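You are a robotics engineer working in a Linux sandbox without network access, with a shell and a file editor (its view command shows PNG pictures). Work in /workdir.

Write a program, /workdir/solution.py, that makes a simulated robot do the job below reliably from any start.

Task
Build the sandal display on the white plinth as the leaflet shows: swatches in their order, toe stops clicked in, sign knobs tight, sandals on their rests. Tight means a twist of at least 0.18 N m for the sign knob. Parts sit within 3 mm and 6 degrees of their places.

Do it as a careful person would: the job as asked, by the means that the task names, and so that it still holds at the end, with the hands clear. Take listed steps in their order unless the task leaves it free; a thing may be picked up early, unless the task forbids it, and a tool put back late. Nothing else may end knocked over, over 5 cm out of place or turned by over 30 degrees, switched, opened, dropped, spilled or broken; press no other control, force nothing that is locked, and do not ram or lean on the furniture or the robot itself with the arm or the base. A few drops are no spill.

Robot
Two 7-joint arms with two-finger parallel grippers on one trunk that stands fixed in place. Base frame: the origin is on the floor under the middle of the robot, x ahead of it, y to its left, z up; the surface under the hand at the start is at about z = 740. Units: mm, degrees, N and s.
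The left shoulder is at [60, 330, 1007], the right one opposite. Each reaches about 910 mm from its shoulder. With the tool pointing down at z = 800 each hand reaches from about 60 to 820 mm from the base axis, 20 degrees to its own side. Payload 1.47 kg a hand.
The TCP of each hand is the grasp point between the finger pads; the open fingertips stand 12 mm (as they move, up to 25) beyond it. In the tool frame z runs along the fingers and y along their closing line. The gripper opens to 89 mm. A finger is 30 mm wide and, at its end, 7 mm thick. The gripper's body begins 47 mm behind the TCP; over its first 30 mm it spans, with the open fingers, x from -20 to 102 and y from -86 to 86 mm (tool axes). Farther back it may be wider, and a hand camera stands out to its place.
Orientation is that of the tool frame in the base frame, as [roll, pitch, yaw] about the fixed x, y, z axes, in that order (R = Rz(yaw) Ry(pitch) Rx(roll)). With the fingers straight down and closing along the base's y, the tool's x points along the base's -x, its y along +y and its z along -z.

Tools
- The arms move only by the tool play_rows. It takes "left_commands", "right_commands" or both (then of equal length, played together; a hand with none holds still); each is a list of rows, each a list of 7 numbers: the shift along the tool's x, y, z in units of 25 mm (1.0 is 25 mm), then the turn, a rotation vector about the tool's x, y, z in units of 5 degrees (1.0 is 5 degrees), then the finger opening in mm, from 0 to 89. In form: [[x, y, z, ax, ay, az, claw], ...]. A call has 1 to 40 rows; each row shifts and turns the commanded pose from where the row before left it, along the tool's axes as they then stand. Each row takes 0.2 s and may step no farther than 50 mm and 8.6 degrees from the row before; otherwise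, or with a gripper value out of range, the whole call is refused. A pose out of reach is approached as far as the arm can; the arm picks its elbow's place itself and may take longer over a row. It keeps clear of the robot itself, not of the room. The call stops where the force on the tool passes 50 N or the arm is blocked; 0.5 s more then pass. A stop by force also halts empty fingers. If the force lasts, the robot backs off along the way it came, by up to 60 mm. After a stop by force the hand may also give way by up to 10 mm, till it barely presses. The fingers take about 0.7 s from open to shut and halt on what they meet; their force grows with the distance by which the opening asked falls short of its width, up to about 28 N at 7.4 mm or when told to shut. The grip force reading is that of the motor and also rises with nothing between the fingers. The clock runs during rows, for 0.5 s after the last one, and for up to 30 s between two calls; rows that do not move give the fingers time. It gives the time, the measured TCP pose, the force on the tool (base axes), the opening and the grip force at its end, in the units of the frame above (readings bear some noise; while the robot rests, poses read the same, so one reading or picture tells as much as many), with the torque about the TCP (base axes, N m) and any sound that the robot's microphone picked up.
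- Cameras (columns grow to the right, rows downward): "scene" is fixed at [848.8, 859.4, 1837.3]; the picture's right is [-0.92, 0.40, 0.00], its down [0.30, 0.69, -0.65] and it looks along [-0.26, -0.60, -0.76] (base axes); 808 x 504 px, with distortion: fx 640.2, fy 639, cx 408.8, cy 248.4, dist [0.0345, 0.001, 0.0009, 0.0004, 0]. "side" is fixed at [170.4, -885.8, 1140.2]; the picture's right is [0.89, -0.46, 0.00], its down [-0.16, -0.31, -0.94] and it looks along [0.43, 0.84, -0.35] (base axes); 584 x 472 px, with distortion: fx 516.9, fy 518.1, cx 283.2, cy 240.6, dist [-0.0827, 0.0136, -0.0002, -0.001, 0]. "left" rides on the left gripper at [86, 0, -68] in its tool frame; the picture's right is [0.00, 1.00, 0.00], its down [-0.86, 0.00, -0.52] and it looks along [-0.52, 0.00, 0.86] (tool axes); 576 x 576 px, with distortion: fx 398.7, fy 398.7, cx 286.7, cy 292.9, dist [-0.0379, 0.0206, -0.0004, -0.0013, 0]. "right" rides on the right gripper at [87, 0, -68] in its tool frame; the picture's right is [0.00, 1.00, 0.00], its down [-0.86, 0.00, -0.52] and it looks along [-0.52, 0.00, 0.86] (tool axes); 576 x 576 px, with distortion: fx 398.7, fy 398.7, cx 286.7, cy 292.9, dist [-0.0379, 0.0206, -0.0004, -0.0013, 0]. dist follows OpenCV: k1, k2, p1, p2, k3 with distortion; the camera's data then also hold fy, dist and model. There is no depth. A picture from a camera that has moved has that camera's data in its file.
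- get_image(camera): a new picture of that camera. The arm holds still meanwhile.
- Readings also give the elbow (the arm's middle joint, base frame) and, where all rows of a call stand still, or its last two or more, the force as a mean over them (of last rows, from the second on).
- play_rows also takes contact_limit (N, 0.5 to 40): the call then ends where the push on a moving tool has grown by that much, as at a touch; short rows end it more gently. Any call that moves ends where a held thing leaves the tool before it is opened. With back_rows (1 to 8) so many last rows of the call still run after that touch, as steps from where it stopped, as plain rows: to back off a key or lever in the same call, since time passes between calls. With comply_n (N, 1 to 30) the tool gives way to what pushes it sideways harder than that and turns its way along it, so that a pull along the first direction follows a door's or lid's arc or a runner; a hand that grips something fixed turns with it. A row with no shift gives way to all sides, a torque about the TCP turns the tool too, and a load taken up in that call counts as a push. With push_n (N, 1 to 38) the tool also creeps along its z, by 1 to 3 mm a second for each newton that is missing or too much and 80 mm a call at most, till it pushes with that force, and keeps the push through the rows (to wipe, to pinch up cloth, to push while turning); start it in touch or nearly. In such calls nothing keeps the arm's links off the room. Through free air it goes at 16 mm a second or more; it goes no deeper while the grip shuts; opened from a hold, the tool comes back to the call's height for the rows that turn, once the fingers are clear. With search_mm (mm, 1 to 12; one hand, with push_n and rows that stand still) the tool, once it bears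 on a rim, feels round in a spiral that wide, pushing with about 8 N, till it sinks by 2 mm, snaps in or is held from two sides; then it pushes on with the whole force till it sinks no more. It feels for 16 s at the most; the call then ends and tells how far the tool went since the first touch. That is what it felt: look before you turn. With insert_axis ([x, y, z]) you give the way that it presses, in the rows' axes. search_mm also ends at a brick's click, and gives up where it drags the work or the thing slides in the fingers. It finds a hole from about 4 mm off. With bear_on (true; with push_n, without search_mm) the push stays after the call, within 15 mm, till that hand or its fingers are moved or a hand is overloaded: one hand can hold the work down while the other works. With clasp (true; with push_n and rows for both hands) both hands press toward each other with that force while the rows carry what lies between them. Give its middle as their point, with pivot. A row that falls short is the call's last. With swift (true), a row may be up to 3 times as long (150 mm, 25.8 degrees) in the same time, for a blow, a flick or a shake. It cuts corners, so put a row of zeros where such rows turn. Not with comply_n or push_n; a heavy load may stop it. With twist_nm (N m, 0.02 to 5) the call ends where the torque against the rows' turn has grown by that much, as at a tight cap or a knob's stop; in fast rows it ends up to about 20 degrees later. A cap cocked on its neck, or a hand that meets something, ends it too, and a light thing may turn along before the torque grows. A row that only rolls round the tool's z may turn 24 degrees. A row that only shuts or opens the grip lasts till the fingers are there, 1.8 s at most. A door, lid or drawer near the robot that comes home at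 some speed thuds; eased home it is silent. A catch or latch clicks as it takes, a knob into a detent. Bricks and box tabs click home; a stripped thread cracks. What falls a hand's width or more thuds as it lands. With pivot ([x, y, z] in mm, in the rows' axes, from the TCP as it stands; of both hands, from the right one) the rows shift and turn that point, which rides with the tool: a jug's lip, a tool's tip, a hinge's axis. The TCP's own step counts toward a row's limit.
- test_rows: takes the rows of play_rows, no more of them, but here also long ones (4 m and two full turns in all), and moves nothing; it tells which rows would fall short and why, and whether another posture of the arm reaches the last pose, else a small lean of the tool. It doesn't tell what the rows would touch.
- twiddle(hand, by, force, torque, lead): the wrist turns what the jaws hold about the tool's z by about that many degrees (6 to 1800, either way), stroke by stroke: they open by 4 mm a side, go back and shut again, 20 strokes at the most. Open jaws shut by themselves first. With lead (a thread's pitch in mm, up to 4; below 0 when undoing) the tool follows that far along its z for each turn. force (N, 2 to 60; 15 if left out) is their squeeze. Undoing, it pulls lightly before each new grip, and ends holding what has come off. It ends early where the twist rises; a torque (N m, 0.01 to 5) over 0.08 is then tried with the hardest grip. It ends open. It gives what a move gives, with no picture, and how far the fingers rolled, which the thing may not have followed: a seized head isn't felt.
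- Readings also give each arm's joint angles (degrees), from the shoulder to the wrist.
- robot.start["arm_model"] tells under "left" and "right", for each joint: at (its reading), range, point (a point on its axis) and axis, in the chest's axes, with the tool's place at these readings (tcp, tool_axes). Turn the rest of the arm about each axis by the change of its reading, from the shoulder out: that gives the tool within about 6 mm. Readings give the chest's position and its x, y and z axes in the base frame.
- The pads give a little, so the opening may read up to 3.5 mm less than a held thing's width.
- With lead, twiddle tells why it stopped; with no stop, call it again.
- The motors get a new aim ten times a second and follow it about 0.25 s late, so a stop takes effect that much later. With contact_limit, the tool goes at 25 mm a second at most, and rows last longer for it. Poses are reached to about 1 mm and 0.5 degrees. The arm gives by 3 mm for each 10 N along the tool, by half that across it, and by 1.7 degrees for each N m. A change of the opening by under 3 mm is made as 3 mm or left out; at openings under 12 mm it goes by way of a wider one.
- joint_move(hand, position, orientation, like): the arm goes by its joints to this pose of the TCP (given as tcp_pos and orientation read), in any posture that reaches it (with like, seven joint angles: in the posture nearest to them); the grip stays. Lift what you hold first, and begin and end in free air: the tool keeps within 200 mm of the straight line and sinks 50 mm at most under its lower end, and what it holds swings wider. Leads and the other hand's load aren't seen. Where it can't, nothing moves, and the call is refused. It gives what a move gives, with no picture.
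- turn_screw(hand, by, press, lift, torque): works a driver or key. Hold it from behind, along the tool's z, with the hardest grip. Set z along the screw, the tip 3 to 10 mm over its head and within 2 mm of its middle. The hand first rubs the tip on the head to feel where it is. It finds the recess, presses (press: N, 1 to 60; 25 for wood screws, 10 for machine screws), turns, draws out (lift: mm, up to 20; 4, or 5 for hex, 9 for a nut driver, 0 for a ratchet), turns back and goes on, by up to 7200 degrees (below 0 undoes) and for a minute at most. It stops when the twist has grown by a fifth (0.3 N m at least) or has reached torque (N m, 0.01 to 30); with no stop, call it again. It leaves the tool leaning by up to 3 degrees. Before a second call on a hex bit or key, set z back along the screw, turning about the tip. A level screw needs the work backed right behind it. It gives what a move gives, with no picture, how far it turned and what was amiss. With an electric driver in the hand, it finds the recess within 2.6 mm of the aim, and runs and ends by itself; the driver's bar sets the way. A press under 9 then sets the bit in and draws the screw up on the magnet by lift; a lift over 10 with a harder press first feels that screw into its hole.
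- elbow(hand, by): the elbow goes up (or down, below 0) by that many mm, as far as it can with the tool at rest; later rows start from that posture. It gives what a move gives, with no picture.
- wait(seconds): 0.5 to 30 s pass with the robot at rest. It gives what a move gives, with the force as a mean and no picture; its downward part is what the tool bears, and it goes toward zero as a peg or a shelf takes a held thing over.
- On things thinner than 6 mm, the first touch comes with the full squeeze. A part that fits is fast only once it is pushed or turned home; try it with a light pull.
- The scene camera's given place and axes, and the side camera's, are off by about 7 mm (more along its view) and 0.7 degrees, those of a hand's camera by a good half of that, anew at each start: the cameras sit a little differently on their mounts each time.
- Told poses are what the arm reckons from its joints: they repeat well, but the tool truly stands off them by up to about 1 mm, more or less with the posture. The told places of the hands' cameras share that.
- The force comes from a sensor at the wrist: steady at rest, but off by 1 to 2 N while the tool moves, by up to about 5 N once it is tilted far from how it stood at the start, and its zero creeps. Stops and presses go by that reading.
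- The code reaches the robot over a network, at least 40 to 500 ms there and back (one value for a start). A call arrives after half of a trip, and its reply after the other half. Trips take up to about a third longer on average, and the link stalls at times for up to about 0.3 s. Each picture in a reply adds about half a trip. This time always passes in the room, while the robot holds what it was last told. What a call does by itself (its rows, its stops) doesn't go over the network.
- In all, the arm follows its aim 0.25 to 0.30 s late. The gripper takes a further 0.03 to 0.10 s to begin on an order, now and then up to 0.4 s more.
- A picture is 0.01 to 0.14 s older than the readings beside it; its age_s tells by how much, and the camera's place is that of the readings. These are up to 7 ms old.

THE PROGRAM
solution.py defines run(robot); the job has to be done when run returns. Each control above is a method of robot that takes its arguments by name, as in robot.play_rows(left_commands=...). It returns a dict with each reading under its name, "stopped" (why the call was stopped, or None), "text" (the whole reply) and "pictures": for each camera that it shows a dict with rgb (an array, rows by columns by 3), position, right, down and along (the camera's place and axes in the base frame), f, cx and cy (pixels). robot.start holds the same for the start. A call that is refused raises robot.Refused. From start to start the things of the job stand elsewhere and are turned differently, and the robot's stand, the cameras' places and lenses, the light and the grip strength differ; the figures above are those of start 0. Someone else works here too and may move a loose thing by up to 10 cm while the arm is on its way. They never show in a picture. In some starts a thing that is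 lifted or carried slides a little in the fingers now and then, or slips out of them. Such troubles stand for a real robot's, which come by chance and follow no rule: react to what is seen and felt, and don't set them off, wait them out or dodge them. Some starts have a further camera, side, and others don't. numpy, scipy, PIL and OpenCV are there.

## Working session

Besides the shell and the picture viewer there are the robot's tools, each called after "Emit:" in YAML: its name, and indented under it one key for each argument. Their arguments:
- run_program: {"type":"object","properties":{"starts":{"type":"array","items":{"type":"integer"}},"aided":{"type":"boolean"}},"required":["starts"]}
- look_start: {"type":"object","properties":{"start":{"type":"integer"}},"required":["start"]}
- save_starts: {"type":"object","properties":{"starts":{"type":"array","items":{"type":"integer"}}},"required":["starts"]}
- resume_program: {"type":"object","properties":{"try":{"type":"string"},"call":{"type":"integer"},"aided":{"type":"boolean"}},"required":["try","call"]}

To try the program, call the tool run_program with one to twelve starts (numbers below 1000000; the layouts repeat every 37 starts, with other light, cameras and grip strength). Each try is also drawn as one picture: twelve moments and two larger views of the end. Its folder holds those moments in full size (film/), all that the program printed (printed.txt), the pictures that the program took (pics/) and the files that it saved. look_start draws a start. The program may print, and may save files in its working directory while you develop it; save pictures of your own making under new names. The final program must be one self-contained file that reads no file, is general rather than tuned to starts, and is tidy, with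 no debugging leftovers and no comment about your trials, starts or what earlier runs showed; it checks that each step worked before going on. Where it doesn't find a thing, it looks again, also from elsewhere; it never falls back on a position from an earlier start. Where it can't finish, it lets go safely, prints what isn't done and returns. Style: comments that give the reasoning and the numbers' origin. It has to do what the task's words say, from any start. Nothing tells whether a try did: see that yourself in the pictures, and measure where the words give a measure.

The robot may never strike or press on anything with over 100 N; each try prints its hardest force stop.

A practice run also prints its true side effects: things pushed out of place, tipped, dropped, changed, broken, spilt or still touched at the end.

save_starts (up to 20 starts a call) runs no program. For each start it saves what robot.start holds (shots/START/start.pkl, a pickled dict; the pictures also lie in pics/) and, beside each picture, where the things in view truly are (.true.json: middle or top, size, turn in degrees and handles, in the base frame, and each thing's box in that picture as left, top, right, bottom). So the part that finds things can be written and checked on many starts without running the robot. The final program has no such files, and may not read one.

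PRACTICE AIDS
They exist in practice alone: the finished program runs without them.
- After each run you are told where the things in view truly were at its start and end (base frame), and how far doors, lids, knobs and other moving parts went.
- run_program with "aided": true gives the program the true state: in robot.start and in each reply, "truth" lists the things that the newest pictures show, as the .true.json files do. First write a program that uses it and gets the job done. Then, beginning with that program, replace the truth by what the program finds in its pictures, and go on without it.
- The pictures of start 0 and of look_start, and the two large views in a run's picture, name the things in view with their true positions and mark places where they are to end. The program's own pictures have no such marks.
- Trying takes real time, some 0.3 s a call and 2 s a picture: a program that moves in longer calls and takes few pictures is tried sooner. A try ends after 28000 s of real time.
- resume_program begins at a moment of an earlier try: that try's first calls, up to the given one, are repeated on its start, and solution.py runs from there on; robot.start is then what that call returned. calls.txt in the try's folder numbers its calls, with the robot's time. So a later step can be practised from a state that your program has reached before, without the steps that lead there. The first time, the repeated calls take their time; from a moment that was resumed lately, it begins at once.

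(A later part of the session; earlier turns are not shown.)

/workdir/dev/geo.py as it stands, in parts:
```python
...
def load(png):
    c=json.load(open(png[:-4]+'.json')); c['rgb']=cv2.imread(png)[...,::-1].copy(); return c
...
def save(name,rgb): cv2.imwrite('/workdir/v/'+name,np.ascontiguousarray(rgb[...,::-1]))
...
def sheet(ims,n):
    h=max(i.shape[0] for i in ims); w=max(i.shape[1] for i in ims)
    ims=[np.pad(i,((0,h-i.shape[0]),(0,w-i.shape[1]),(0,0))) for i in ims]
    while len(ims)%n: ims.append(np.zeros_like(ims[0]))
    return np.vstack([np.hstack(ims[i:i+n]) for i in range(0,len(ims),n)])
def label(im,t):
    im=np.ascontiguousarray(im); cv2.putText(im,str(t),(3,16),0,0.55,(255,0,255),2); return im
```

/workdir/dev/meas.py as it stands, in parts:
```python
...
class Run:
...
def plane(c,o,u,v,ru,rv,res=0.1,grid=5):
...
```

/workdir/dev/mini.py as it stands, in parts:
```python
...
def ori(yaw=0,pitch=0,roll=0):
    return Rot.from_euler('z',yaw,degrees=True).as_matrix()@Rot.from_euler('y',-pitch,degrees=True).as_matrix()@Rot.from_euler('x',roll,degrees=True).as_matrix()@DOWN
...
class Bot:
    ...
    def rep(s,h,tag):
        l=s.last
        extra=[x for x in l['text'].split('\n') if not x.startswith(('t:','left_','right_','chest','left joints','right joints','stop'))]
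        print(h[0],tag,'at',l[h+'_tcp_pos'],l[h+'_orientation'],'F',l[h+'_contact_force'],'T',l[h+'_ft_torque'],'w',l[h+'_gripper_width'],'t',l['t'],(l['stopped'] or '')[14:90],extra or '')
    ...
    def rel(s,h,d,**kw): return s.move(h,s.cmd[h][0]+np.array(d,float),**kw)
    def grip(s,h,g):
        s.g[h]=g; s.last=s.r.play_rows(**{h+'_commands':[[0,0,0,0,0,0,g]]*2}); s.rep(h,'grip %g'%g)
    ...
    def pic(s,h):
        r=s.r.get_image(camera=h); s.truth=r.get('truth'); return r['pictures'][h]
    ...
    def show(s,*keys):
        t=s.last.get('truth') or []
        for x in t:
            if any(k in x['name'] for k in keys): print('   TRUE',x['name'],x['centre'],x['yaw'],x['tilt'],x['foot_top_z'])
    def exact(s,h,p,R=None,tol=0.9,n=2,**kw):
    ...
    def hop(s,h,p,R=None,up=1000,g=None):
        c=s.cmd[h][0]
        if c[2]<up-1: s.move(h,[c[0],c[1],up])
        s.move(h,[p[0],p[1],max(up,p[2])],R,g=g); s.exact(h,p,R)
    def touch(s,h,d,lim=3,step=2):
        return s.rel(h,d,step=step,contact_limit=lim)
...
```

View /workdir/v/a.png

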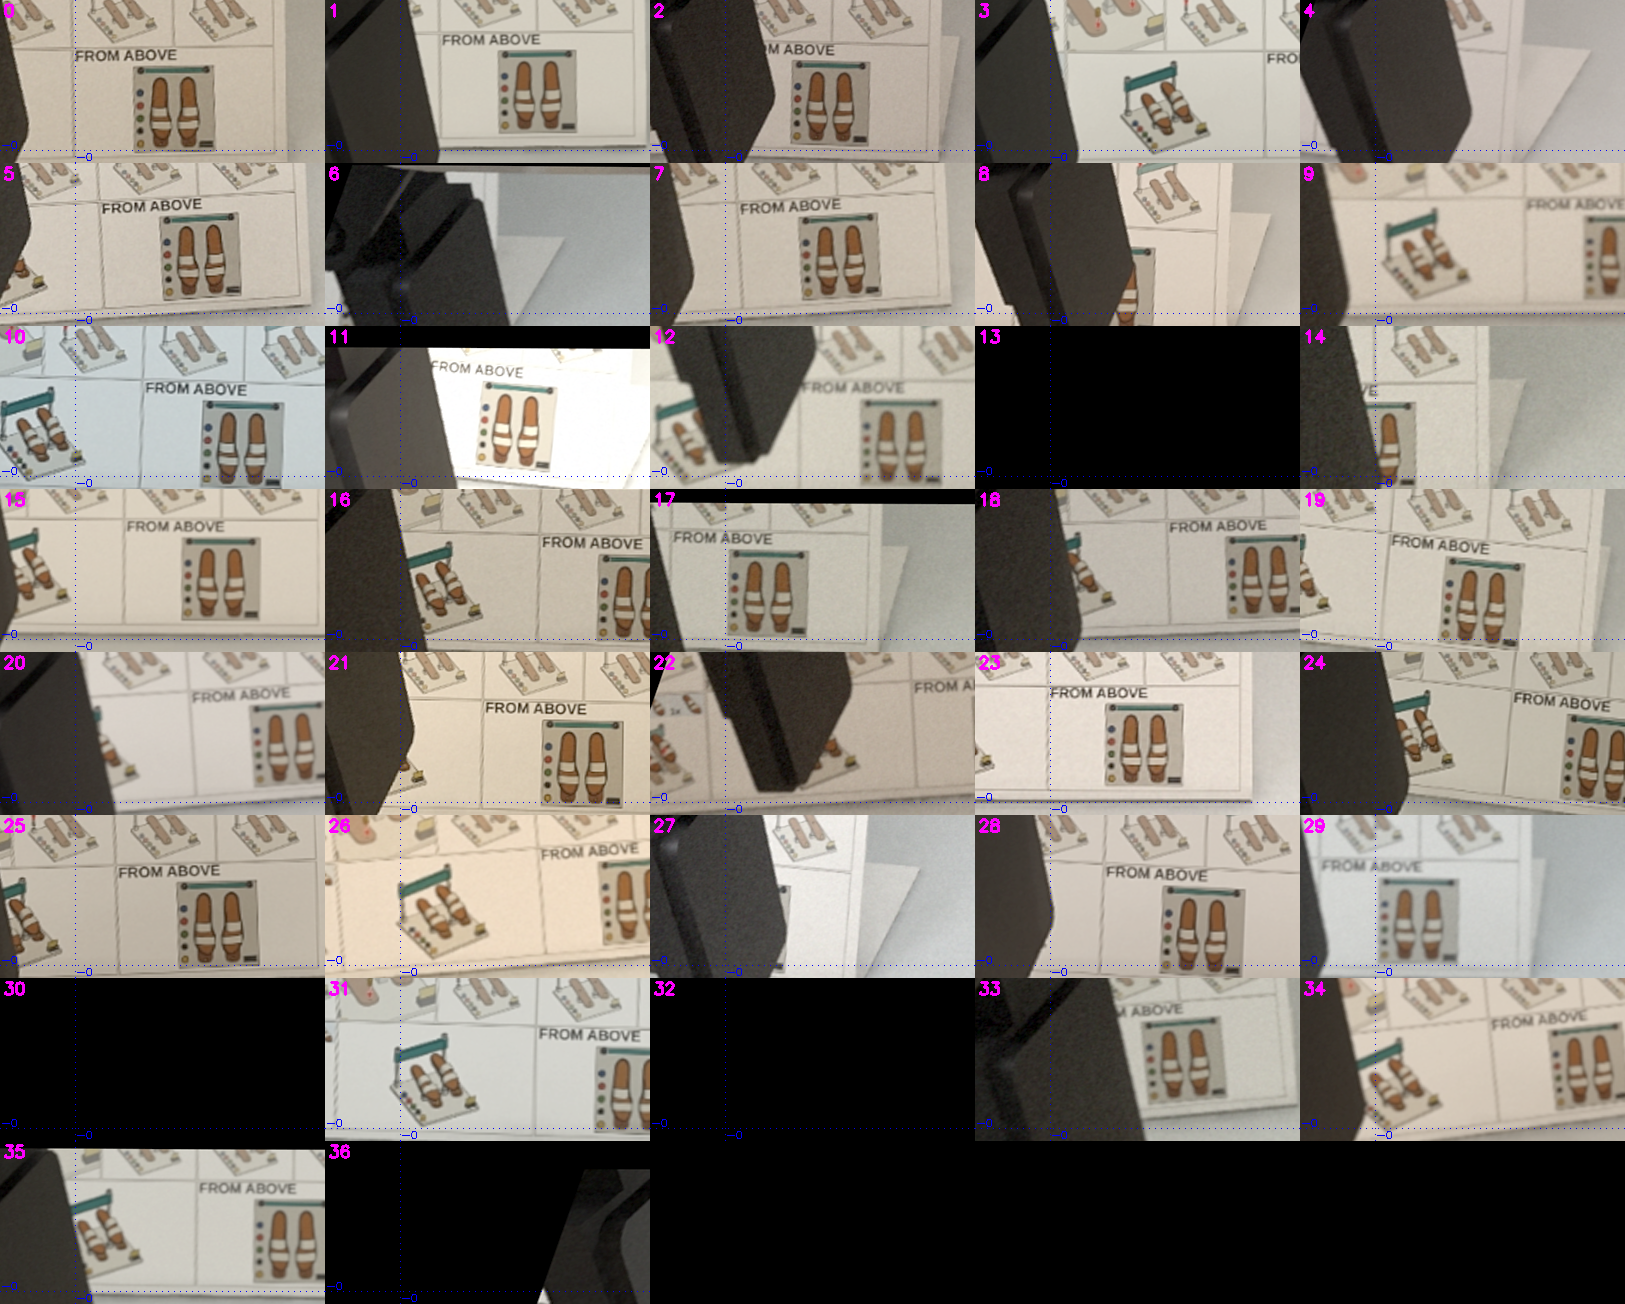

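```bash
cd /workdir/dev; ls ../runs/010_start0/pics | grep png | tr '\n' ' '; cut -c1-220 ../runs/010_start0/printed.txt | head -30; python3 -c "
from meas import *
r=Run('010','005')
fs=sorted(glob.glob(r.R+'/pics/*.png'))
r3=Run('003','005')
ims=[]
for n in (30,33,35):
    c=r3(n); ims.append(plane(c,[515,0,0],[0,-1,0],[0,0,1],(-425,-385),(760,805),0.1))
c=load([f for f in fs if 'side' in f][1]); 
save('a.png',sheet(ims+[cv2.resize(c['rgb'],None,fx=1,fy=1)],4))
"
```

```text
138_side.png 147_right.png 152_right.png 158_side.png 163_right.png 169_right.png 181_left.png 186_left.png 193_left.png 199_left.png 207_left.png 215_left.png 221_left.png 228_left.png 236_right.png 243_right.png 249_right.png 254_right.png 260_side.png r grip 0 at [515.2, -414.8, 797.9] [-180.0, 0.0, 180.0] F [0.0, 0.2, 0.1] T [-0.02, 0.02, 0.01] w 12.7 t 183.0  
r to [418.5 -54.  870.2] at [419.1, -53.2, 871.8] [-179.9, -4.7, 179.9] F [1.6, -0.2, 2.0] T [0.03, -0.01, 0.01] w 12.7 t 203.8  
   TRUE shoe rest [522.0, 45.0, 839.0] -180.0 5 [805.0, 873.0]
   TRUE shoe rest [519.0, -54.0, 868.0] -180.0 9 [827.0, 909.0]
r still {'push_n': 30, 'search_mm': 4} at [418.6, -51.6, 857.2] [-179.3, -6.2, -179.7] F [-4.9, -1.9, 13.3] T [-0.08, 0.26, 0.03] w 12.7 t 208.2  3 (right hand): it sank and bears again, or is held from two sides; the co
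   TRUE shoe rest [522.0, 45.0, 839.0] -180.0 5 [805.0, 873.0]
   TRUE shoe rest [515.0, -53.0, 866.0] 180.0 15 [813.0, 920.0]
r grip 36 at [417.2, -50.7, 863.4] [-179.2, -6.4, -179.5] F [-2.3, -0.1, 4.5] T [-0.01, 0.02, 0.02] w 35.6 t 211.1  
   TRUE short post [544.0, 45.0, 802.0] 90.0 2 [765.0, 839.0]
   TRUE shoe rest [522.0, 45.0, 839.0] -180.0 5 [805.0, 873.0]
   TRUE long post [543.0, -55.0, 817.0] 90.0 2 [765.0, 868.0]
   TRUE shoe rest [521.0, -55.0, 869.0] -180.0 5 [835.0, 903.0]
l grip 0 at [515.3, 404.5, 798.0] [179.8, 0.0, -179.9] F [0.0, 0.0, -0.4] T [0.03, 0.0, 0.0] w 12.7 t 228.9  
l to [418.5  45.  840.2] at [418.6, 44.9, 841.4] [-179.8, -4.9, -180.0] F [0.9, 0.0, 1.3] T [0.04, -0.01, 0.01] w 12.7 t 243.1  
   TRUE shoe rest [521.0, 45.0, 838.0] -180.0 8 [797.0, 879.0]
   TRUE shoe rest [521.0, -55.0, 869.0] -180.0 5 [835.0, 903.0]
l still {'push_n': 30, 'search_mm': 4} at [419.0, 42.9, 824.1] [179.8, -5.4, -180.0] F [-3.0, 3.0, 12.5] T [0.17, 0.23, -0.02] w 12.7 t 247.6  3 (left hand): it sank and bears again, or is held from two sides; the comm [
   TRUE shoe rest [517.0, 44.0, 836.0] -180.0 16 [780.0, 892.0]
   TRUE shoe rest [521.0, -55.0, 869.0] -180.0 5 [835.0, 903.0]
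l grip 36 at [415.4, 40.5, 826.1] [179.7, -5.8, 179.6] F [-6.7, -0.2, 8.8] T [0.06, 0.07, 0.0] w 36.4 t 249.5  
   TRUE short post [544.0, 45.0, 802.0] 90.0 2 [765.0, 839.0]
   TRUE shoe rest [522.0, 45.0, 839.0] -180.0 6 [804.0, 875.0]
   TRUE long post [543.0, -55.0, 817.0] 90.0 2 [765.0, 868.0]
   TRUE shoe rest [521.0, -55.0, 869.0] -180.0 5 [835.0, 903.0]
l grip 0 at [612.8, 405.3, 885.5] [-179.9, 35.2, -179.9] F [0.0, 0.2, -0.6] T [-0.04, -0.04, -0.06] w 12.0 t 265.8  
   TRUE sign pole [619.0, 406.0, 893.0] 90.0 0 [791.0, 996.0]
   TRUE sign pole [620.0, -415.0, 853.0] 90.0 0 [751.0, 956.0]
   TRUE sign pole [683.0, 113.0, 908.0] 90.0 0 [805.0, 1010.0]
   TRUE sign pole [620.0, -415.0, 853.0] 90.0 0 [751.0, 956.0]
l to [675. 113. 895.] at [675.2, 113.3, 925.5] [179.9, 35.1, 179.8] F [0.3, 0.0, 0.0] T [0.01, -0.05, -0.03] w 12.0 t 276.9  10 (left hand): the force on the tool changed by as much as was asked; the  
```

View /workdir/v/a.png

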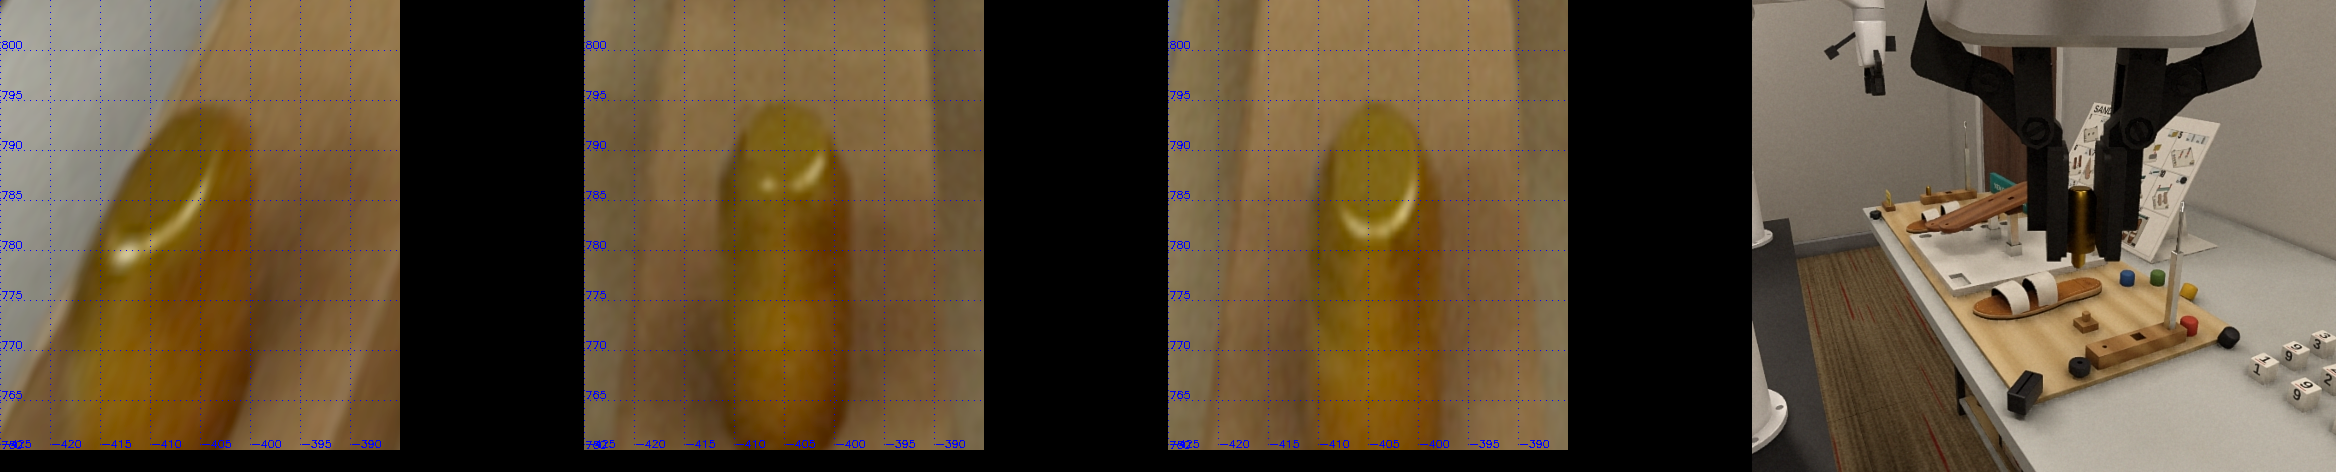

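```bash
cd /workdir; cat >> dev/mini.py <<'EOF'
    def both(s,d,n=2,**kw):
        "d: hand -> base shift"
        rows={}
        for h,v in d.items():
            p,R=s.cmd[h]; v=np.array(v,float); rows[h+'_commands']=[[float(a) for a in R.T@v/n/25]+[0,0,0,s.g[h]]]*n+[[0,0,0,0,0,0,s.g[h]]]*2; s.cmd[h]=(p+v,R)
        s.last=s.r.play_rows(**rows,**kw)
        for h in d: s.rep(h,'both')
EOF
cat > dev/exp.py <<'EOF'
def run(robot):
    b=Bot(robot); b.g={'left':75,'right':75}
    h,o,y,ys,top='left','right',405,45,0
    b.hop(o,[400,-430,1050],ori(),1000)
    b.hop(h,[515,y,840],ori(0,0),1000,g=36); b.exact(h,[515,y,798],step=10); b.grip(h,0); b.rel(h,[0,0,40],step=10)
    R=ori(45,35); tip=np.array([545+86,ys,864.5+top])
    b.hop(o,tip-R[:,2]*24.5+[0,0,45],R,1000,g=0); b.pic(o); b.show('rest')
    for i in range(9):
        b.rel(o,[0,0,-5],step=5); b.rep(o,'down'); b.show('rest')
        t=[x for x in b.last['truth'] if 'rest' in x['name'] and x['centre'][1]>0]
        if t and t[0]['tilt']<=1: break
    b.hop(h,[418,ys,885+top],ori(),1000); b.pic(h); b.pic(o); b.pic('side')
    b.touch(h,[0,0,-35],3); b.show('rest'); b.pic(o)
    for i in range(8):
        b.both({h:[0,0,-2],o:[0,0,-2]}); b.show('rest')
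        if 'click' in b.last['text'] or b.last['stopped']: break
    print(b.last['text'])
    b.pic(h); b.pic('side')
EOF
cat dev/mini.py dev/exp.py > solution.py
```

```text
(no output)
```

Emit:
resume_program:
  try: "009_start0"
  call: 113
  aided: true

```text
start 0: the program ran to its end; ended at 222 s after 44 calls; force stops 0; side effects: display rest short is still touched; display stop short is still touched; picture: runs/011_start0/film.png
truly, at the start (base frame, mm): yellow leather swatch middle [748.0, -318.0, 756.0], turned -67.0 degrees; black leather swatch middle [697.0, -458.0, 756.0], turned -175.0 degrees; green leather swatch middle [729.0, -259.0, 761.0], turned 122.0 degrees; red leather swatch middle [661.0, -412.0, 761.0], turned -15.0 degrees; blue leather swatch middle [680.0, -236.0, 761.0], turned 175.0 degrees; ticket holder middle [380.0, -443.0, 762.0], turned -142.0 degrees; display ticket middle [403.0, 402.0, 773.0], turned -90.0 degrees; short post middle [565.0, 405.0, 787.0], turned 90.0 degrees; shoe rest middle [514.0, 320.0, 781.0], turned -180.0 degrees; sign pole middle [620.0, 405.0, 853.0], turned 90.0 degrees; chalk two-strap sandal middle [515.0, 216.0, 774.0], turned -180.0 degrees; long post middle [565.0, -415.0, 802.0], turned 90.0 degrees; shoe rest middle [514.0, -330.0, 781.0], turned -180.0 degrees; sign pole middle [620.0, -415.0, 853.0], turned 90.0 degrees; chalk two-strap sandal middle [515.0, -225.0, 774.0], turned -180.0 degrees; display sign middle [703.0, 300.0, 777.0], turned -90.0 degrees
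truly, at the end (base frame, mm): yellow leather swatch middle [749.0, -318.0, 756.0], turned -66.0 degrees; black leather swatch middle [697.0, -458.0, 756.0], turned -174.0 degrees; green leather swatch middle [729.0, -259.0, 761.0], turned 122.0 degrees; red leather swatch middle [661.0, -412.0, 761.0], turned -15.0 degrees; blue leather swatch middle [680.0, -236.0, 761.0], turned 175.0 degrees; ticket holder middle [380.0, -443.0, 762.0], turned -142.0 degrees; display ticket middle [403.0, 402.0, 773.0], turned -90.0 degrees; short post middle [545.0, 45.0, 801.0], turned 93.0 degrees; shoe rest middle [524.0, 44.0, 838.0], turned -177.0 degrees; sign pole middle [620.0, 405.0, 853.0], turned 90.0 degrees; chalk two-strap sandal middle [515.0, 216.0, 774.0], turned -180.0 degrees; long post middle [544.0, -55.0, 817.0], turned 90.0 degrees; shoe rest middle [521.0, -54.0, 869.0], turned -180.0 degrees; sign pole middle [620.0, -415.0, 853.0], turned 90.0 degrees; chalk two-strap sandal middle [516.0, -225.0, 774.0], turned -180.0 degrees; display sign middle [703.0, 300.0, 777.0], turned -90.0 degrees
.13, 0.0] w 0.0 t 215.8  
   TRUE shoe rest [524.0, 45.0, 839.0] -178.0 4 [808.0, 870.0]
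   TRUE shoe rest [521.0, -54.0, 869.0] -180.0 5 [835.0, 903.0]
l both at [417.9, 41.7, 851.5] [-179.8, 0.1, 179.9] F [-3.1, -0.7, 13.3] T [0.03, 0.1, 0.0] w 12.7 t 217.3  
r both at [619.1, 37.1, 893.7] [-179.7, 35.7, -134.5] F [-3.7, -1.6, 16.0] T [-0.07, 0.16, 0.05] w 0.0 t 217.3  
   TRUE shoe rest [524.0, 45.0, 839.0] -178.0 4 [807.0, 871.0]
   TRUE shoe rest [521.0, -54.0, 869.0] -180.0 5 [835.0, 903.0]
l both at [418.1, 41.3, 851.0] [-179.7, 0.1, 179.8] F [-4.0, -0.6, 15.8] T [0.0, 0.16, 0.0] w 12.7 t 218.8  
r both at [618.8, 37.8, 894.1] [-179.7, 35.9, -134.4] F [-4.5, -2.2, 18.6] T [-0.08, 0.13, 0.05] w 0.0 t 218.8  
   TRUE shoe rest [524.0, 45.0, 839.0] -178.0 4 [806.0, 871.0]
   TRUE shoe rest [521.0, -54.0, 869.0] -180.0 5 [835.0, 903.0]
l both at [418.1, 40.7, 850.7] [-179.6, 0.2, 179.8] F [-3.8, -1.2, 18.6] T [0.02, 0.18, 0.01] w 12.7 t 220.2  
r both at [618.6, 38.2, 894.2] [-179.7, 36.0, -134.4] F [-5.5, -2.5, 22.0] T [-0.09, 0.15, 0.02] w 0.0 t 220.2  
   TRUE shoe rest [524.0, 45.0, 839.0] -177.0 4 [806.0, 871.0]
   TRUE shoe rest [521.0, -54.0, 869.0] -180.0 5 [835.0, 903.0]
l both at [418.1, 40.0, 849.5] [-179.5, 0.2, 179.8] F [-4.4, -0.9, 21.2] T [-0.02, 0.21, 0.01] w 12.7 t 221.8  
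r both at [618.2, 38.3, 894.7] [-179.6, 36.1, -134.3] F [-6.2, -3.3, 24.9] T [-0.11, 0.16, 0.09] w 0.0 t 221.8  
   TRUE shoe rest [524.0, 44.0, 838.0] -177.0 5 [805.0, 872.0]
   TRUE shoe rest [521.0, -54.0, 869.0] -180.0 5 [835.0, 903.0]
t: 221.8
left_tcp_pos: [418.1, 40.0, 849.5]
left_orientation: [-179.5, 0.2, 179.8]
left_contact_force: [-4.4, -0.9, 21.2]
left_mean force: [-4.35, -0.83, 21.24]
left_ft_torque: [-0.02, 0.21, 0.01]
left_gripper_width: 12.7
left_finger_force: 28.1
left_joint angles: [152.5, -20.4, -111.6, 127.6, -25.8, 47.2, -122.5]
left_elbow: [189.0, 341.9, 1274.9]
right_tcp_pos: [618.2, 38.3, 894.7]
right_orientation: [-179.6, 36.1, -134.3]
right_contact_force: [-6.2, -3.3, 24.9]
right_mean force: [-6.35, -3.27, 24.82]
right_ft_torque: [-0.11, 0.16, 0.09]
right_gripper_width: 0.0
right_finger_force: 19.5
right_joint angles: [155.3, -51.6, -113.8, 104.3, -74.3, 29.3, -148.6]
right_elbow: [301.1, -388.0, 1172.1]
left joints allow a turn about the tool's z of: [70.0, -300.0]
right joints allow a turn about the tool's z of: [340.0, -30.0]
chest position: [-1.1, -0.1, 1007.0]
chest axes: [[1.0, 0.0, 0.0011], [0.0, 1.0, 0.0002], [-0.0011, -0.0002, 1.0]]
```

```bash
cd /workdir; grep -v "TRUE shoe rest .52[01].0, -5" runs/011_start0/printed.txt | cut -c1-200 | head -50; ls runs/011_start0/pics runs/011_start0/film; cd dev; python3 -c "
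from geo import *
fs=sorted(glob.glob('../runs/011_start0/pics/*.png'))
ims=[label(load(f)['rgb'],f.split('/')[-1][:5]) for f in fs[-7:]]
save('a.png',sheet(ims,4))
"
```

```text
l grip 0 at [514.8, 404.7, 798.3] [180.0, 0.0, -179.9] F [-0.2, 0.0, -0.3] T [-0.01, -0.03, 0.01] w 12.7 t 183.0  
   TRUE shoe rest [522.0, 45.0, 839.0] -180.0 5 [805.0, 873.0]
r down at [621.2, 34.4, 924.8] [-180.0, 35.2, -135.0] F [0.2, -0.1, 0.4] T [0.03, 0.08, 0.0] w 0.0 t 192.5  
   TRUE shoe rest [522.0, 45.0, 839.0] -180.0 5 [805.0, 873.0]
r down at [621.1, 34.0, 918.9] [180.0, 35.1, -135.0] F [0.2, 0.1, 0.4] T [0.02, 0.08, -0.01] w 0.0 t 193.3  
   TRUE shoe rest [522.0, 45.0, 839.0] -180.0 5 [805.0, 873.0]
r down at [621.3, 34.3, 914.9] [180.0, 35.2, -135.0] F [0.2, 0.1, 0.5] T [0.02, 0.08, -0.01] w 0.0 t 194.2  
   TRUE shoe rest [522.0, 45.0, 839.0] -180.0 5 [805.0, 873.0]
r down at [621.3, 34.5, 909.5] [180.0, 35.1, -135.0] F [0.1, 0.1, 0.5] T [0.02, 0.07, -0.01] w 0.0 t 195.1  
   TRUE shoe rest [522.0, 45.0, 839.0] -180.0 5 [805.0, 873.0]
r down at [621.3, 34.4, 904.1] [180.0, 35.1, -135.0] F [0.2, 0.2, 0.3] T [0.0, 0.08, -0.01] w 0.0 t 195.9  
   TRUE shoe rest [522.0, 45.0, 839.0] -180.0 5 [805.0, 873.0]
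r down at [621.3, 34.6, 899.6] [-180.0, 35.2, -135.0] F [0.0, 0.0, 0.3] T [0.05, 0.06, 0.0] w 0.0 t 196.8  
   TRUE shoe rest [522.0, 45.0, 839.0] -180.0 5 [805.0, 873.0]
r down at [621.3, 34.6, 894.4] [-180.0, 35.2, -135.1] F [0.2, 0.0, 0.7] T [0.03, 0.09, 0.0] w 0.0 t 197.7  
   TRUE shoe rest [523.0, 45.0, 839.0] -180.0 3 [808.0, 870.0]
r down at [621.5, 34.3, 888.8] [-180.0, 35.1, -135.0] F [0.2, 0.1, 0.4] T [0.01, 0.07, -0.01] w 0.0 t 198.5  
   TRUE shoe rest [526.0, 45.0, 840.0] -180.0 0 [815.0, 864.0]
l to [418.  45. 850.] at [418.1, 44.9, 855.1] [180.0, 0.0, -179.9] F [0.0, -0.1, -0.2] T [0.02, -0.02, -0.01] w 12.7 t 209.8  18 (left hand): the force on the tool changed by as much as was asked; the
   TRUE shoe rest [525.0, 45.0, 839.0] -179.0 3 [810.0, 868.0]
l both at [418.0, 43.9, 854.2] [-179.9, 0.0, -179.9] F [-0.5, -0.4, 2.7] T [0.04, 0.01, 0.0] w 12.7 t 211.4  
r both at [620.0, 35.5, 892.4] [180.0, 35.2, -134.9] F [-0.9, -0.3, 4.0] T [0.0, 0.09, -0.02] w 0.0 t 211.4  
   TRUE shoe rest [525.0, 45.0, 839.0] -179.0 3 [810.0, 869.0]
l both at [418.1, 43.9, 853.8] [-179.9, 0.0, -180.0] F [-1.4, -0.5, 5.5] T [0.03, 0.07, 0.0] w 12.7 t 212.9  
r both at [619.9, 36.0, 892.6] [-179.9, 35.3, -134.9] F [-1.7, -0.6, 7.1] T [-0.01, 0.11, -0.01] w 0.0 t 212.9  
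   TRUE shoe rest [525.0, 45.0, 839.0] -179.0 3 [809.0, 869.0]
l both at [417.9, 43.6, 853.4] [-179.9, 0.1, -180.0] F [-1.2, -0.5, 7.6] T [0.02, 0.04, 0.0] w 12.7 t 214.4  
r both at [619.6, 36.3, 892.7] [-179.8, 35.5, -134.7] F [-2.3, -1.1, 9.7] T [-0.02, 0.12, 0.03] w 0.0 t 214.4  
   TRUE shoe rest [525.0, 45.0, 839.0] -179.0 3 [809.0, 869.0]
l both at [418.2, 42.7, 852.2] [-179.8, 0.1, 179.9] F [-2.0, -0.6, 10.7] T [0.0, 0.13, 0.0] w 12.7 t 215.8  
r both at [619.4, 36.9, 893.3] [-179.8, 35.6, -134.7] F [-3.2, -1.2, 13.1] T [-0.03, 0.13, 0.0] w 0.0 t 215.8  
   TRUE shoe rest [524.0, 45.0, 839.0] -178.0 4 [808.0, 870.0]
l both at [417.9, 41.7, 851.5] [-179.8, 0.1, 179.9] F [-3.1, -0.7, 13.3] T [0.03, 0.1, 0.0] w 12.7 t 217.3  
r both at [619.1, 37.1, 893.7] [-179.7, 35.7, -134.5] F [-3.7, -1.6, 16.0] T [-0.07, 0.16, 0.05] w 0.0 t 217.3  
   TRUE shoe rest [524.0, 45.0, 839.0] -178.0 4 [807.0, 871.0]
l both at [418.1, 41.3, 851.0] [-179.7, 0.1, 179.8] F [-4.0, -0.6, 15.8] T [0.0, 0.16, 0.0] w 12.7 t 218.8  
r both at [618.8, 37.8, 894.1] [-179.7, 35.9, -134.4] F [-4.5, -2.2, 18.6] T [-0.08, 0.13, 0.05] w 0.0 t 218.8  
   TRUE shoe rest [524.0, 45.0, 839.0] -178.0 4 [806.0, 871.0]
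l both at [418.1, 40.7, 850.7] [-179.6, 0.2, 179.8] F [-3.8, -1.2, 18.6] T [0.02, 0.18, 0.01] w 12.7 t 220.2  
r both at [618.6, 38.2, 894.2] [-179.7, 36.0, -134.4] F [-5.5, -2.5, 22.0] T [-0.09, 0.15, 0.02] w 0.0 t 220.2  
   TRUE shoe rest [524.0, 45.0, 839.0] -177.0 4 [806.0, 871.0]
l both at [418.1, 40.0, 849.5] [-179.5, 0.2, 179.8] F [-4.4, -0.9, 21.2] T [-0.02, 0.21, 0.01] w 12.7 t 221.8  
r both at [618.2, 38.3, 894.7] [-179.6, 36.1, -134.3] F [-6.2, -3.3, 24.9] T [-0.11, 0.16, 0.09] w 0.0 t 221.8  
   TRUE shoe rest [524.0, 44.0, 838.0] -177.0 5 [805.0, 872.0]
t: 221.8
left_tcp_pos: [418.1, 40.0, 849.5]
left_orientation: [-179.5, 0.2, 179.8]
left_contact_force: [-4.4, -0.9, 21.2]
left_mean force: [-4.35, -0.83, 21.24]
left_ft_torque: [-0.02, 0.21, 0.01]
runs/011_start0/film:
00_0s.png
01_19s.png
02_46s.png
03_65s.png
04_78s.png
05_96s.png
06_108s.png
07_128s.png
08_145s.png
09_173s.png
10_193s.png
11_222s.png

runs/011_start0/pics:
136_side.json
136_side.png
155_right.json
155_right.png
170_left.json
170_left.png
171_right.json
171_right.png
172_side.json
172_side.png
174_right.json
174_right.png
184_left.json
184_left.png
185_side.json
185_side.png
```

View /workdir/v/a.png

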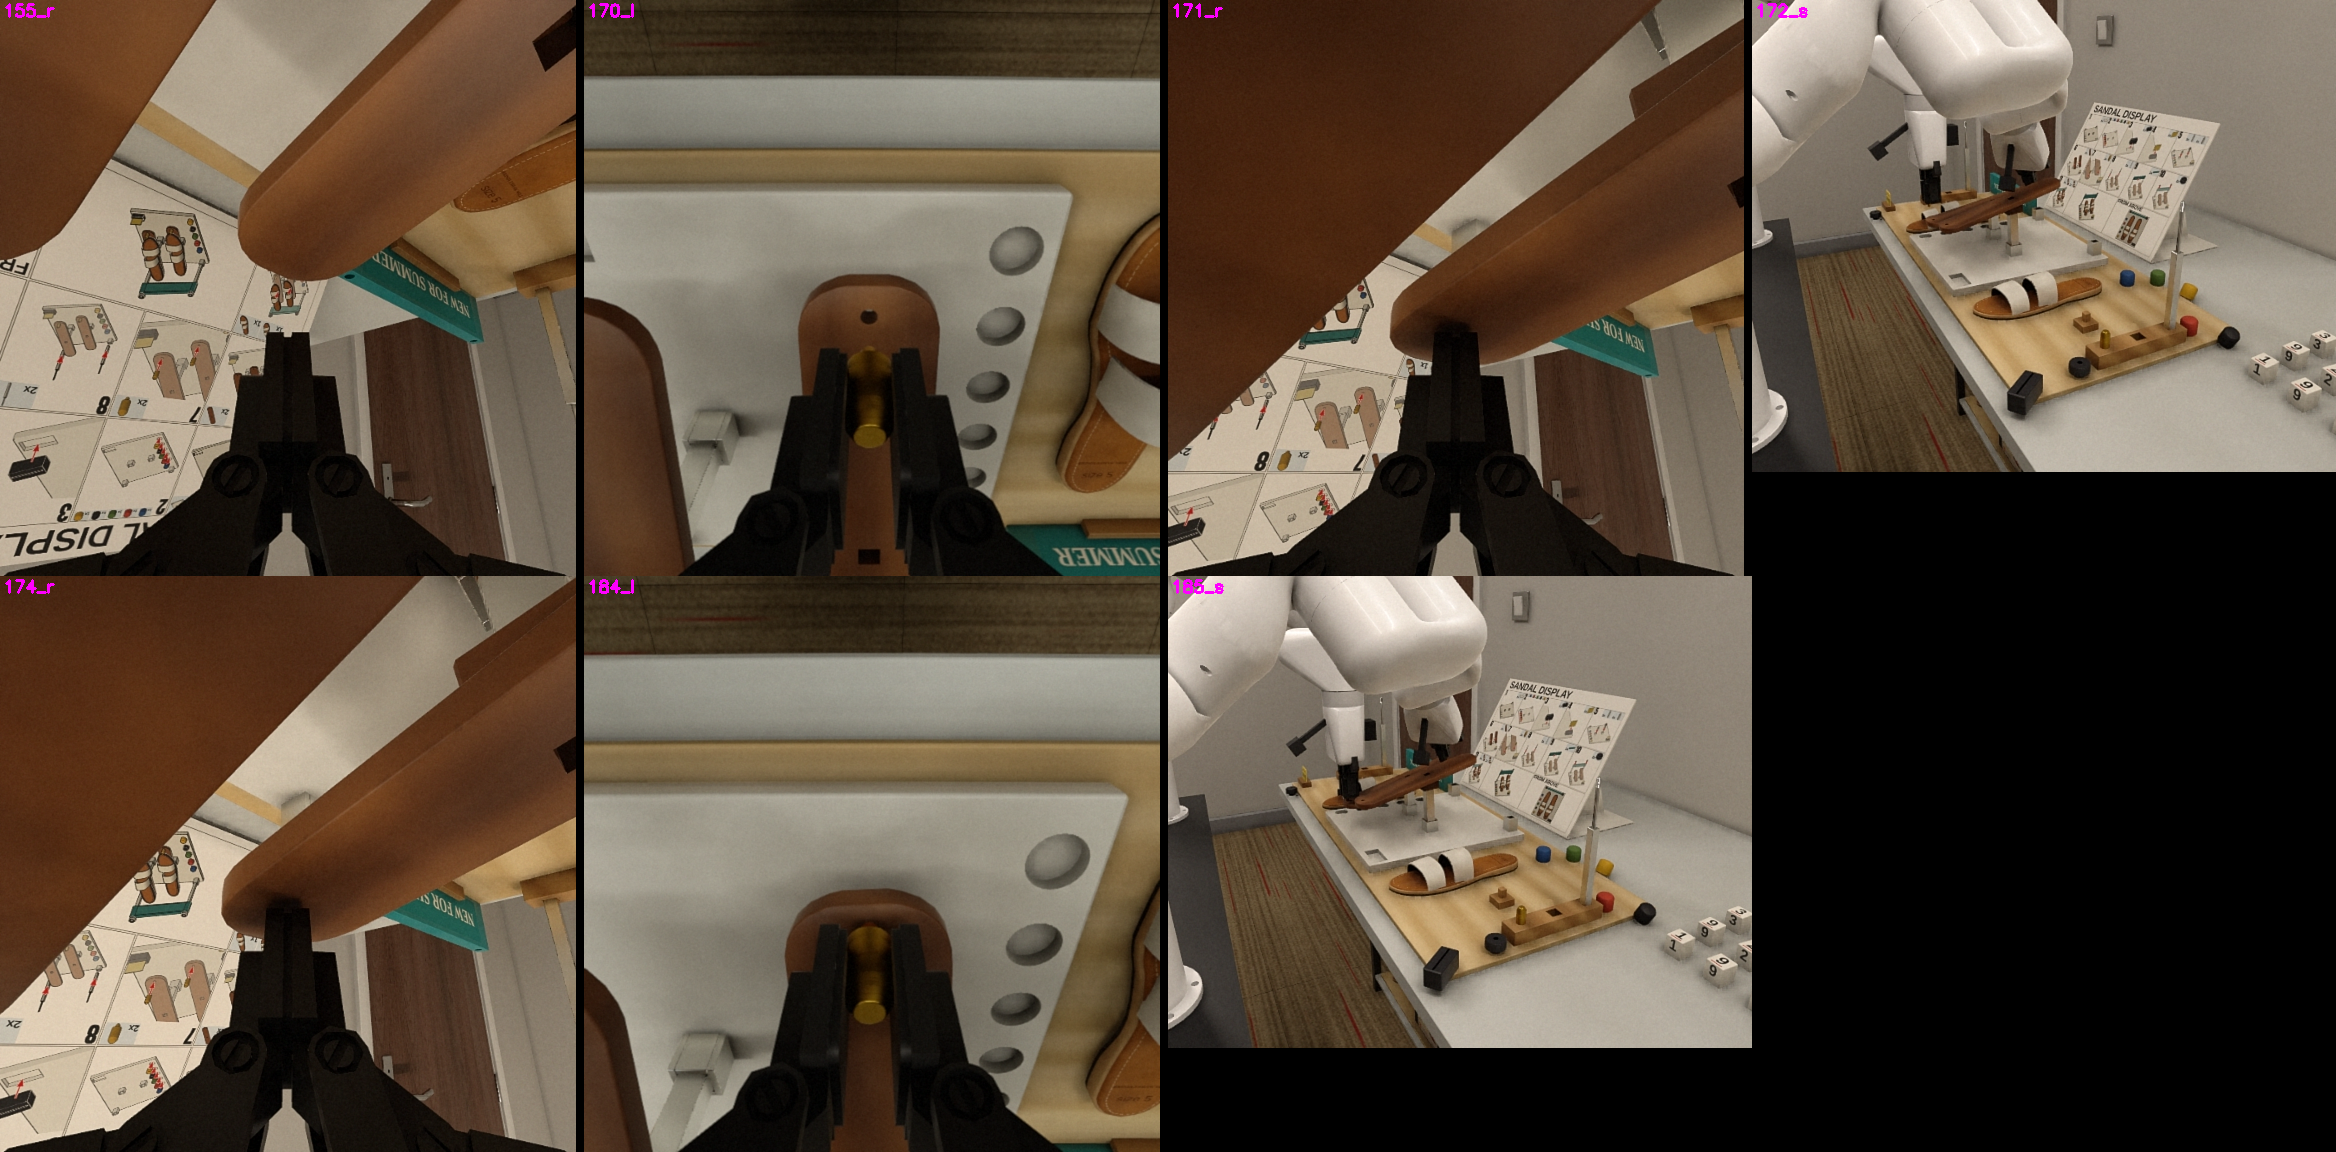

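```bash
cd /workdir/dev; python3 -c "
from meas import *
r=Run('011','005')
c=r(170); print(onz(c,[[869-584,317]],826.7))
a=plane(c,[418,0,0],[0,-1,0],[0,0,1],(-65,-25),(820,890),0.1)
c=r(184); b=plane(c,[418,0,0],[0,-1,0],[0,0,1],(-60,-20),(790,860),0.1)
c=r(185); d=plane(c,[0,40,0],[1,0,0],[0,0,1],(380,470),(790,860),0.1,10)
c=Run('010','005')(158); u=c['rgb'][150:300,280:380]; e=cv2.resize(u,None,fx=4.6,fy=4.6,interpolation=cv2.INTER_CUBIC); e=(255*(e/255.)**.6).astype(np.uint8)
print(c['position'])
save('a.png',sheet([np.hstack([a,b]),d,e],3))
"
```

```text
[[417.7728044   44.11074445 826.7       ]]
[170.4, -885.8, 1140.2]
```

View /workdir/v/a.png

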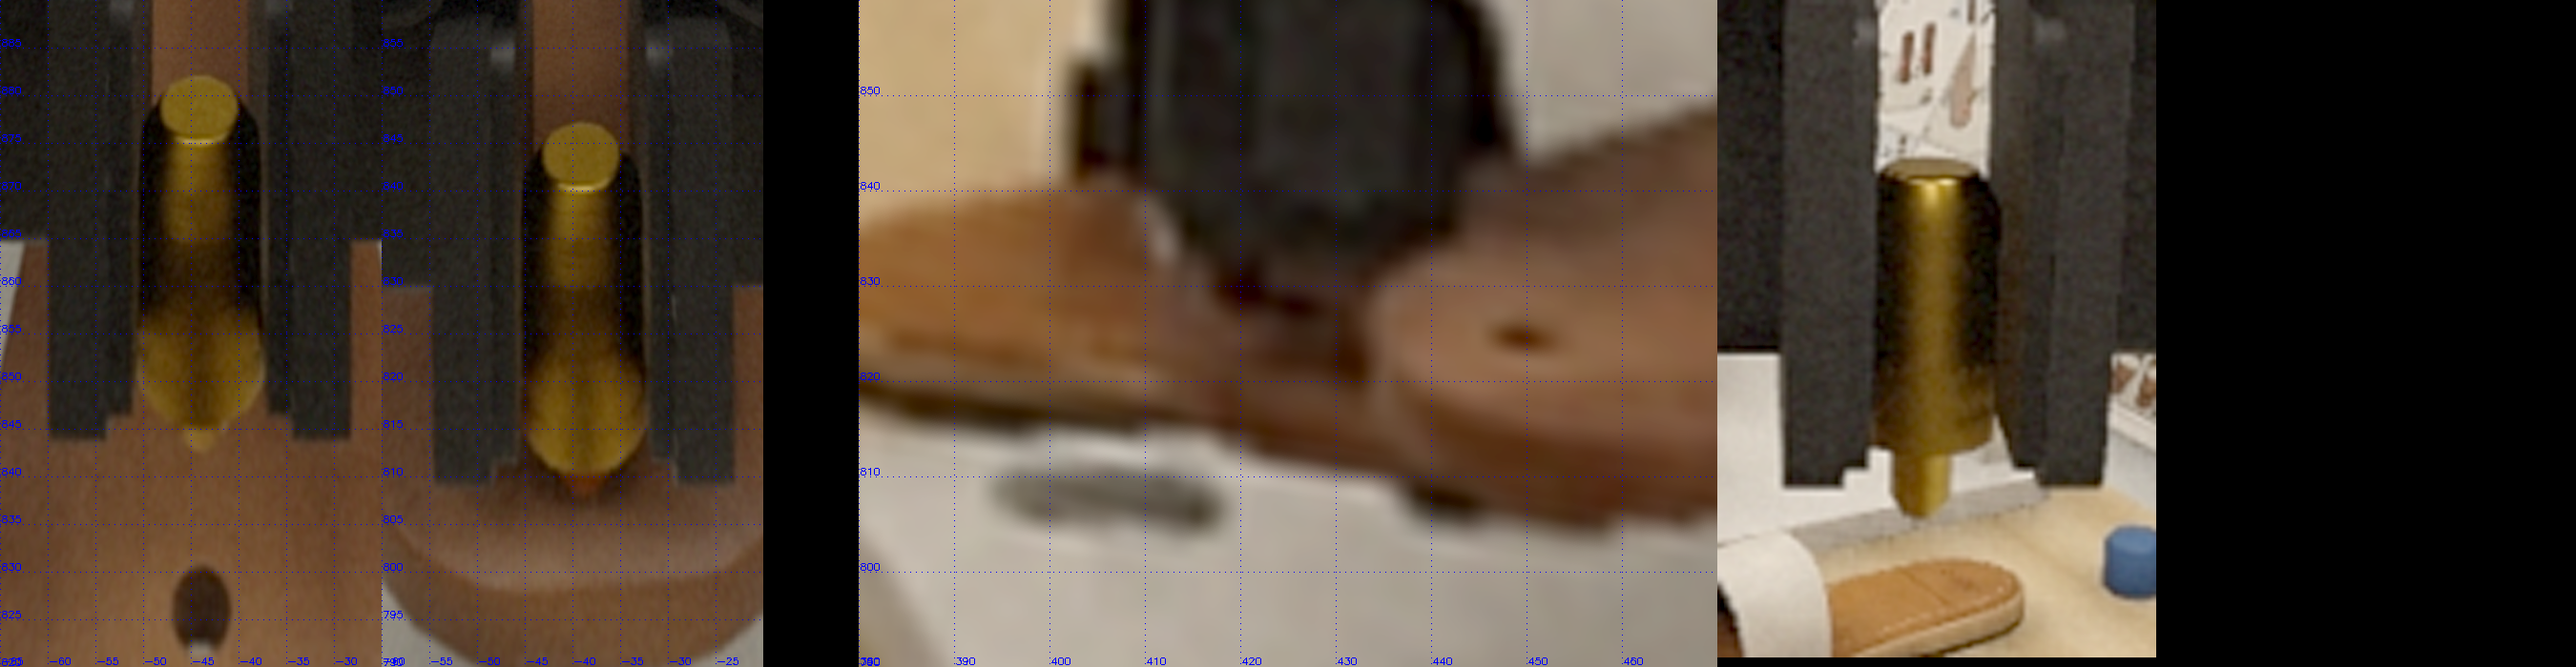

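```bash
cd /workdir; tail -14 runs/011_start0/calls.txt | cut -c1-150; cat > dev/exp.py <<'EOF'
def run(robot):
    b=Bot(robot); b.g={'left':0,'right':0}
    h,o='left','right'
    def tl():
        t=[x for x in b.last['truth'] if 'rest' in x['name'] and x['centre'][1]>0]; print('   rest',t and (t[0]['centre'],t[0]['yaw'],t[0]['tilt'],t[0]['foot_top_z']), [l for l in b.last['text'].split('\n') if 'ound' in l or 'click' in l])
    b.both({h:[0,0,0],o:[0,0,-5]}); tl()
    for i in range(12):
        b.both({h:[0,0,-1.5],o:[0,0,-3]}); tl()
        if 'click' in b.last['text'] or b.last['stopped'] or b.last['right_contact_force'][2]>43: break
    b.pic(h); b.pic('side')
EOF
cat dev/mini.py dev/exp.py > solution.py
```

```text
144 205.3 s get_image
145 205.4 s get_image
146 209.8 s play_rows
147 209.9 s get_image
148 211.4 s play_rows
149 212.9 s play_rows
150 214.4 s play_rows
151 215.8 s play_rows
152 217.3 s play_rows
153 218.8 s play_rows
154 220.2 s play_rows
155 221.8 s play_rows
156 221.9 s get_image
157 222.1 s get_image
```

Emit:
resume_program:
  try: "011_start0"
  call: 175
  aided: true

```text
refused: call: 1 to 157 in that try
```

```bash
cd /workdir; cut -c1-200 runs/012_start0/printed.txt | head -50
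```

```text
cut: runs/012_start0/printed.txt: No such file or directory
```

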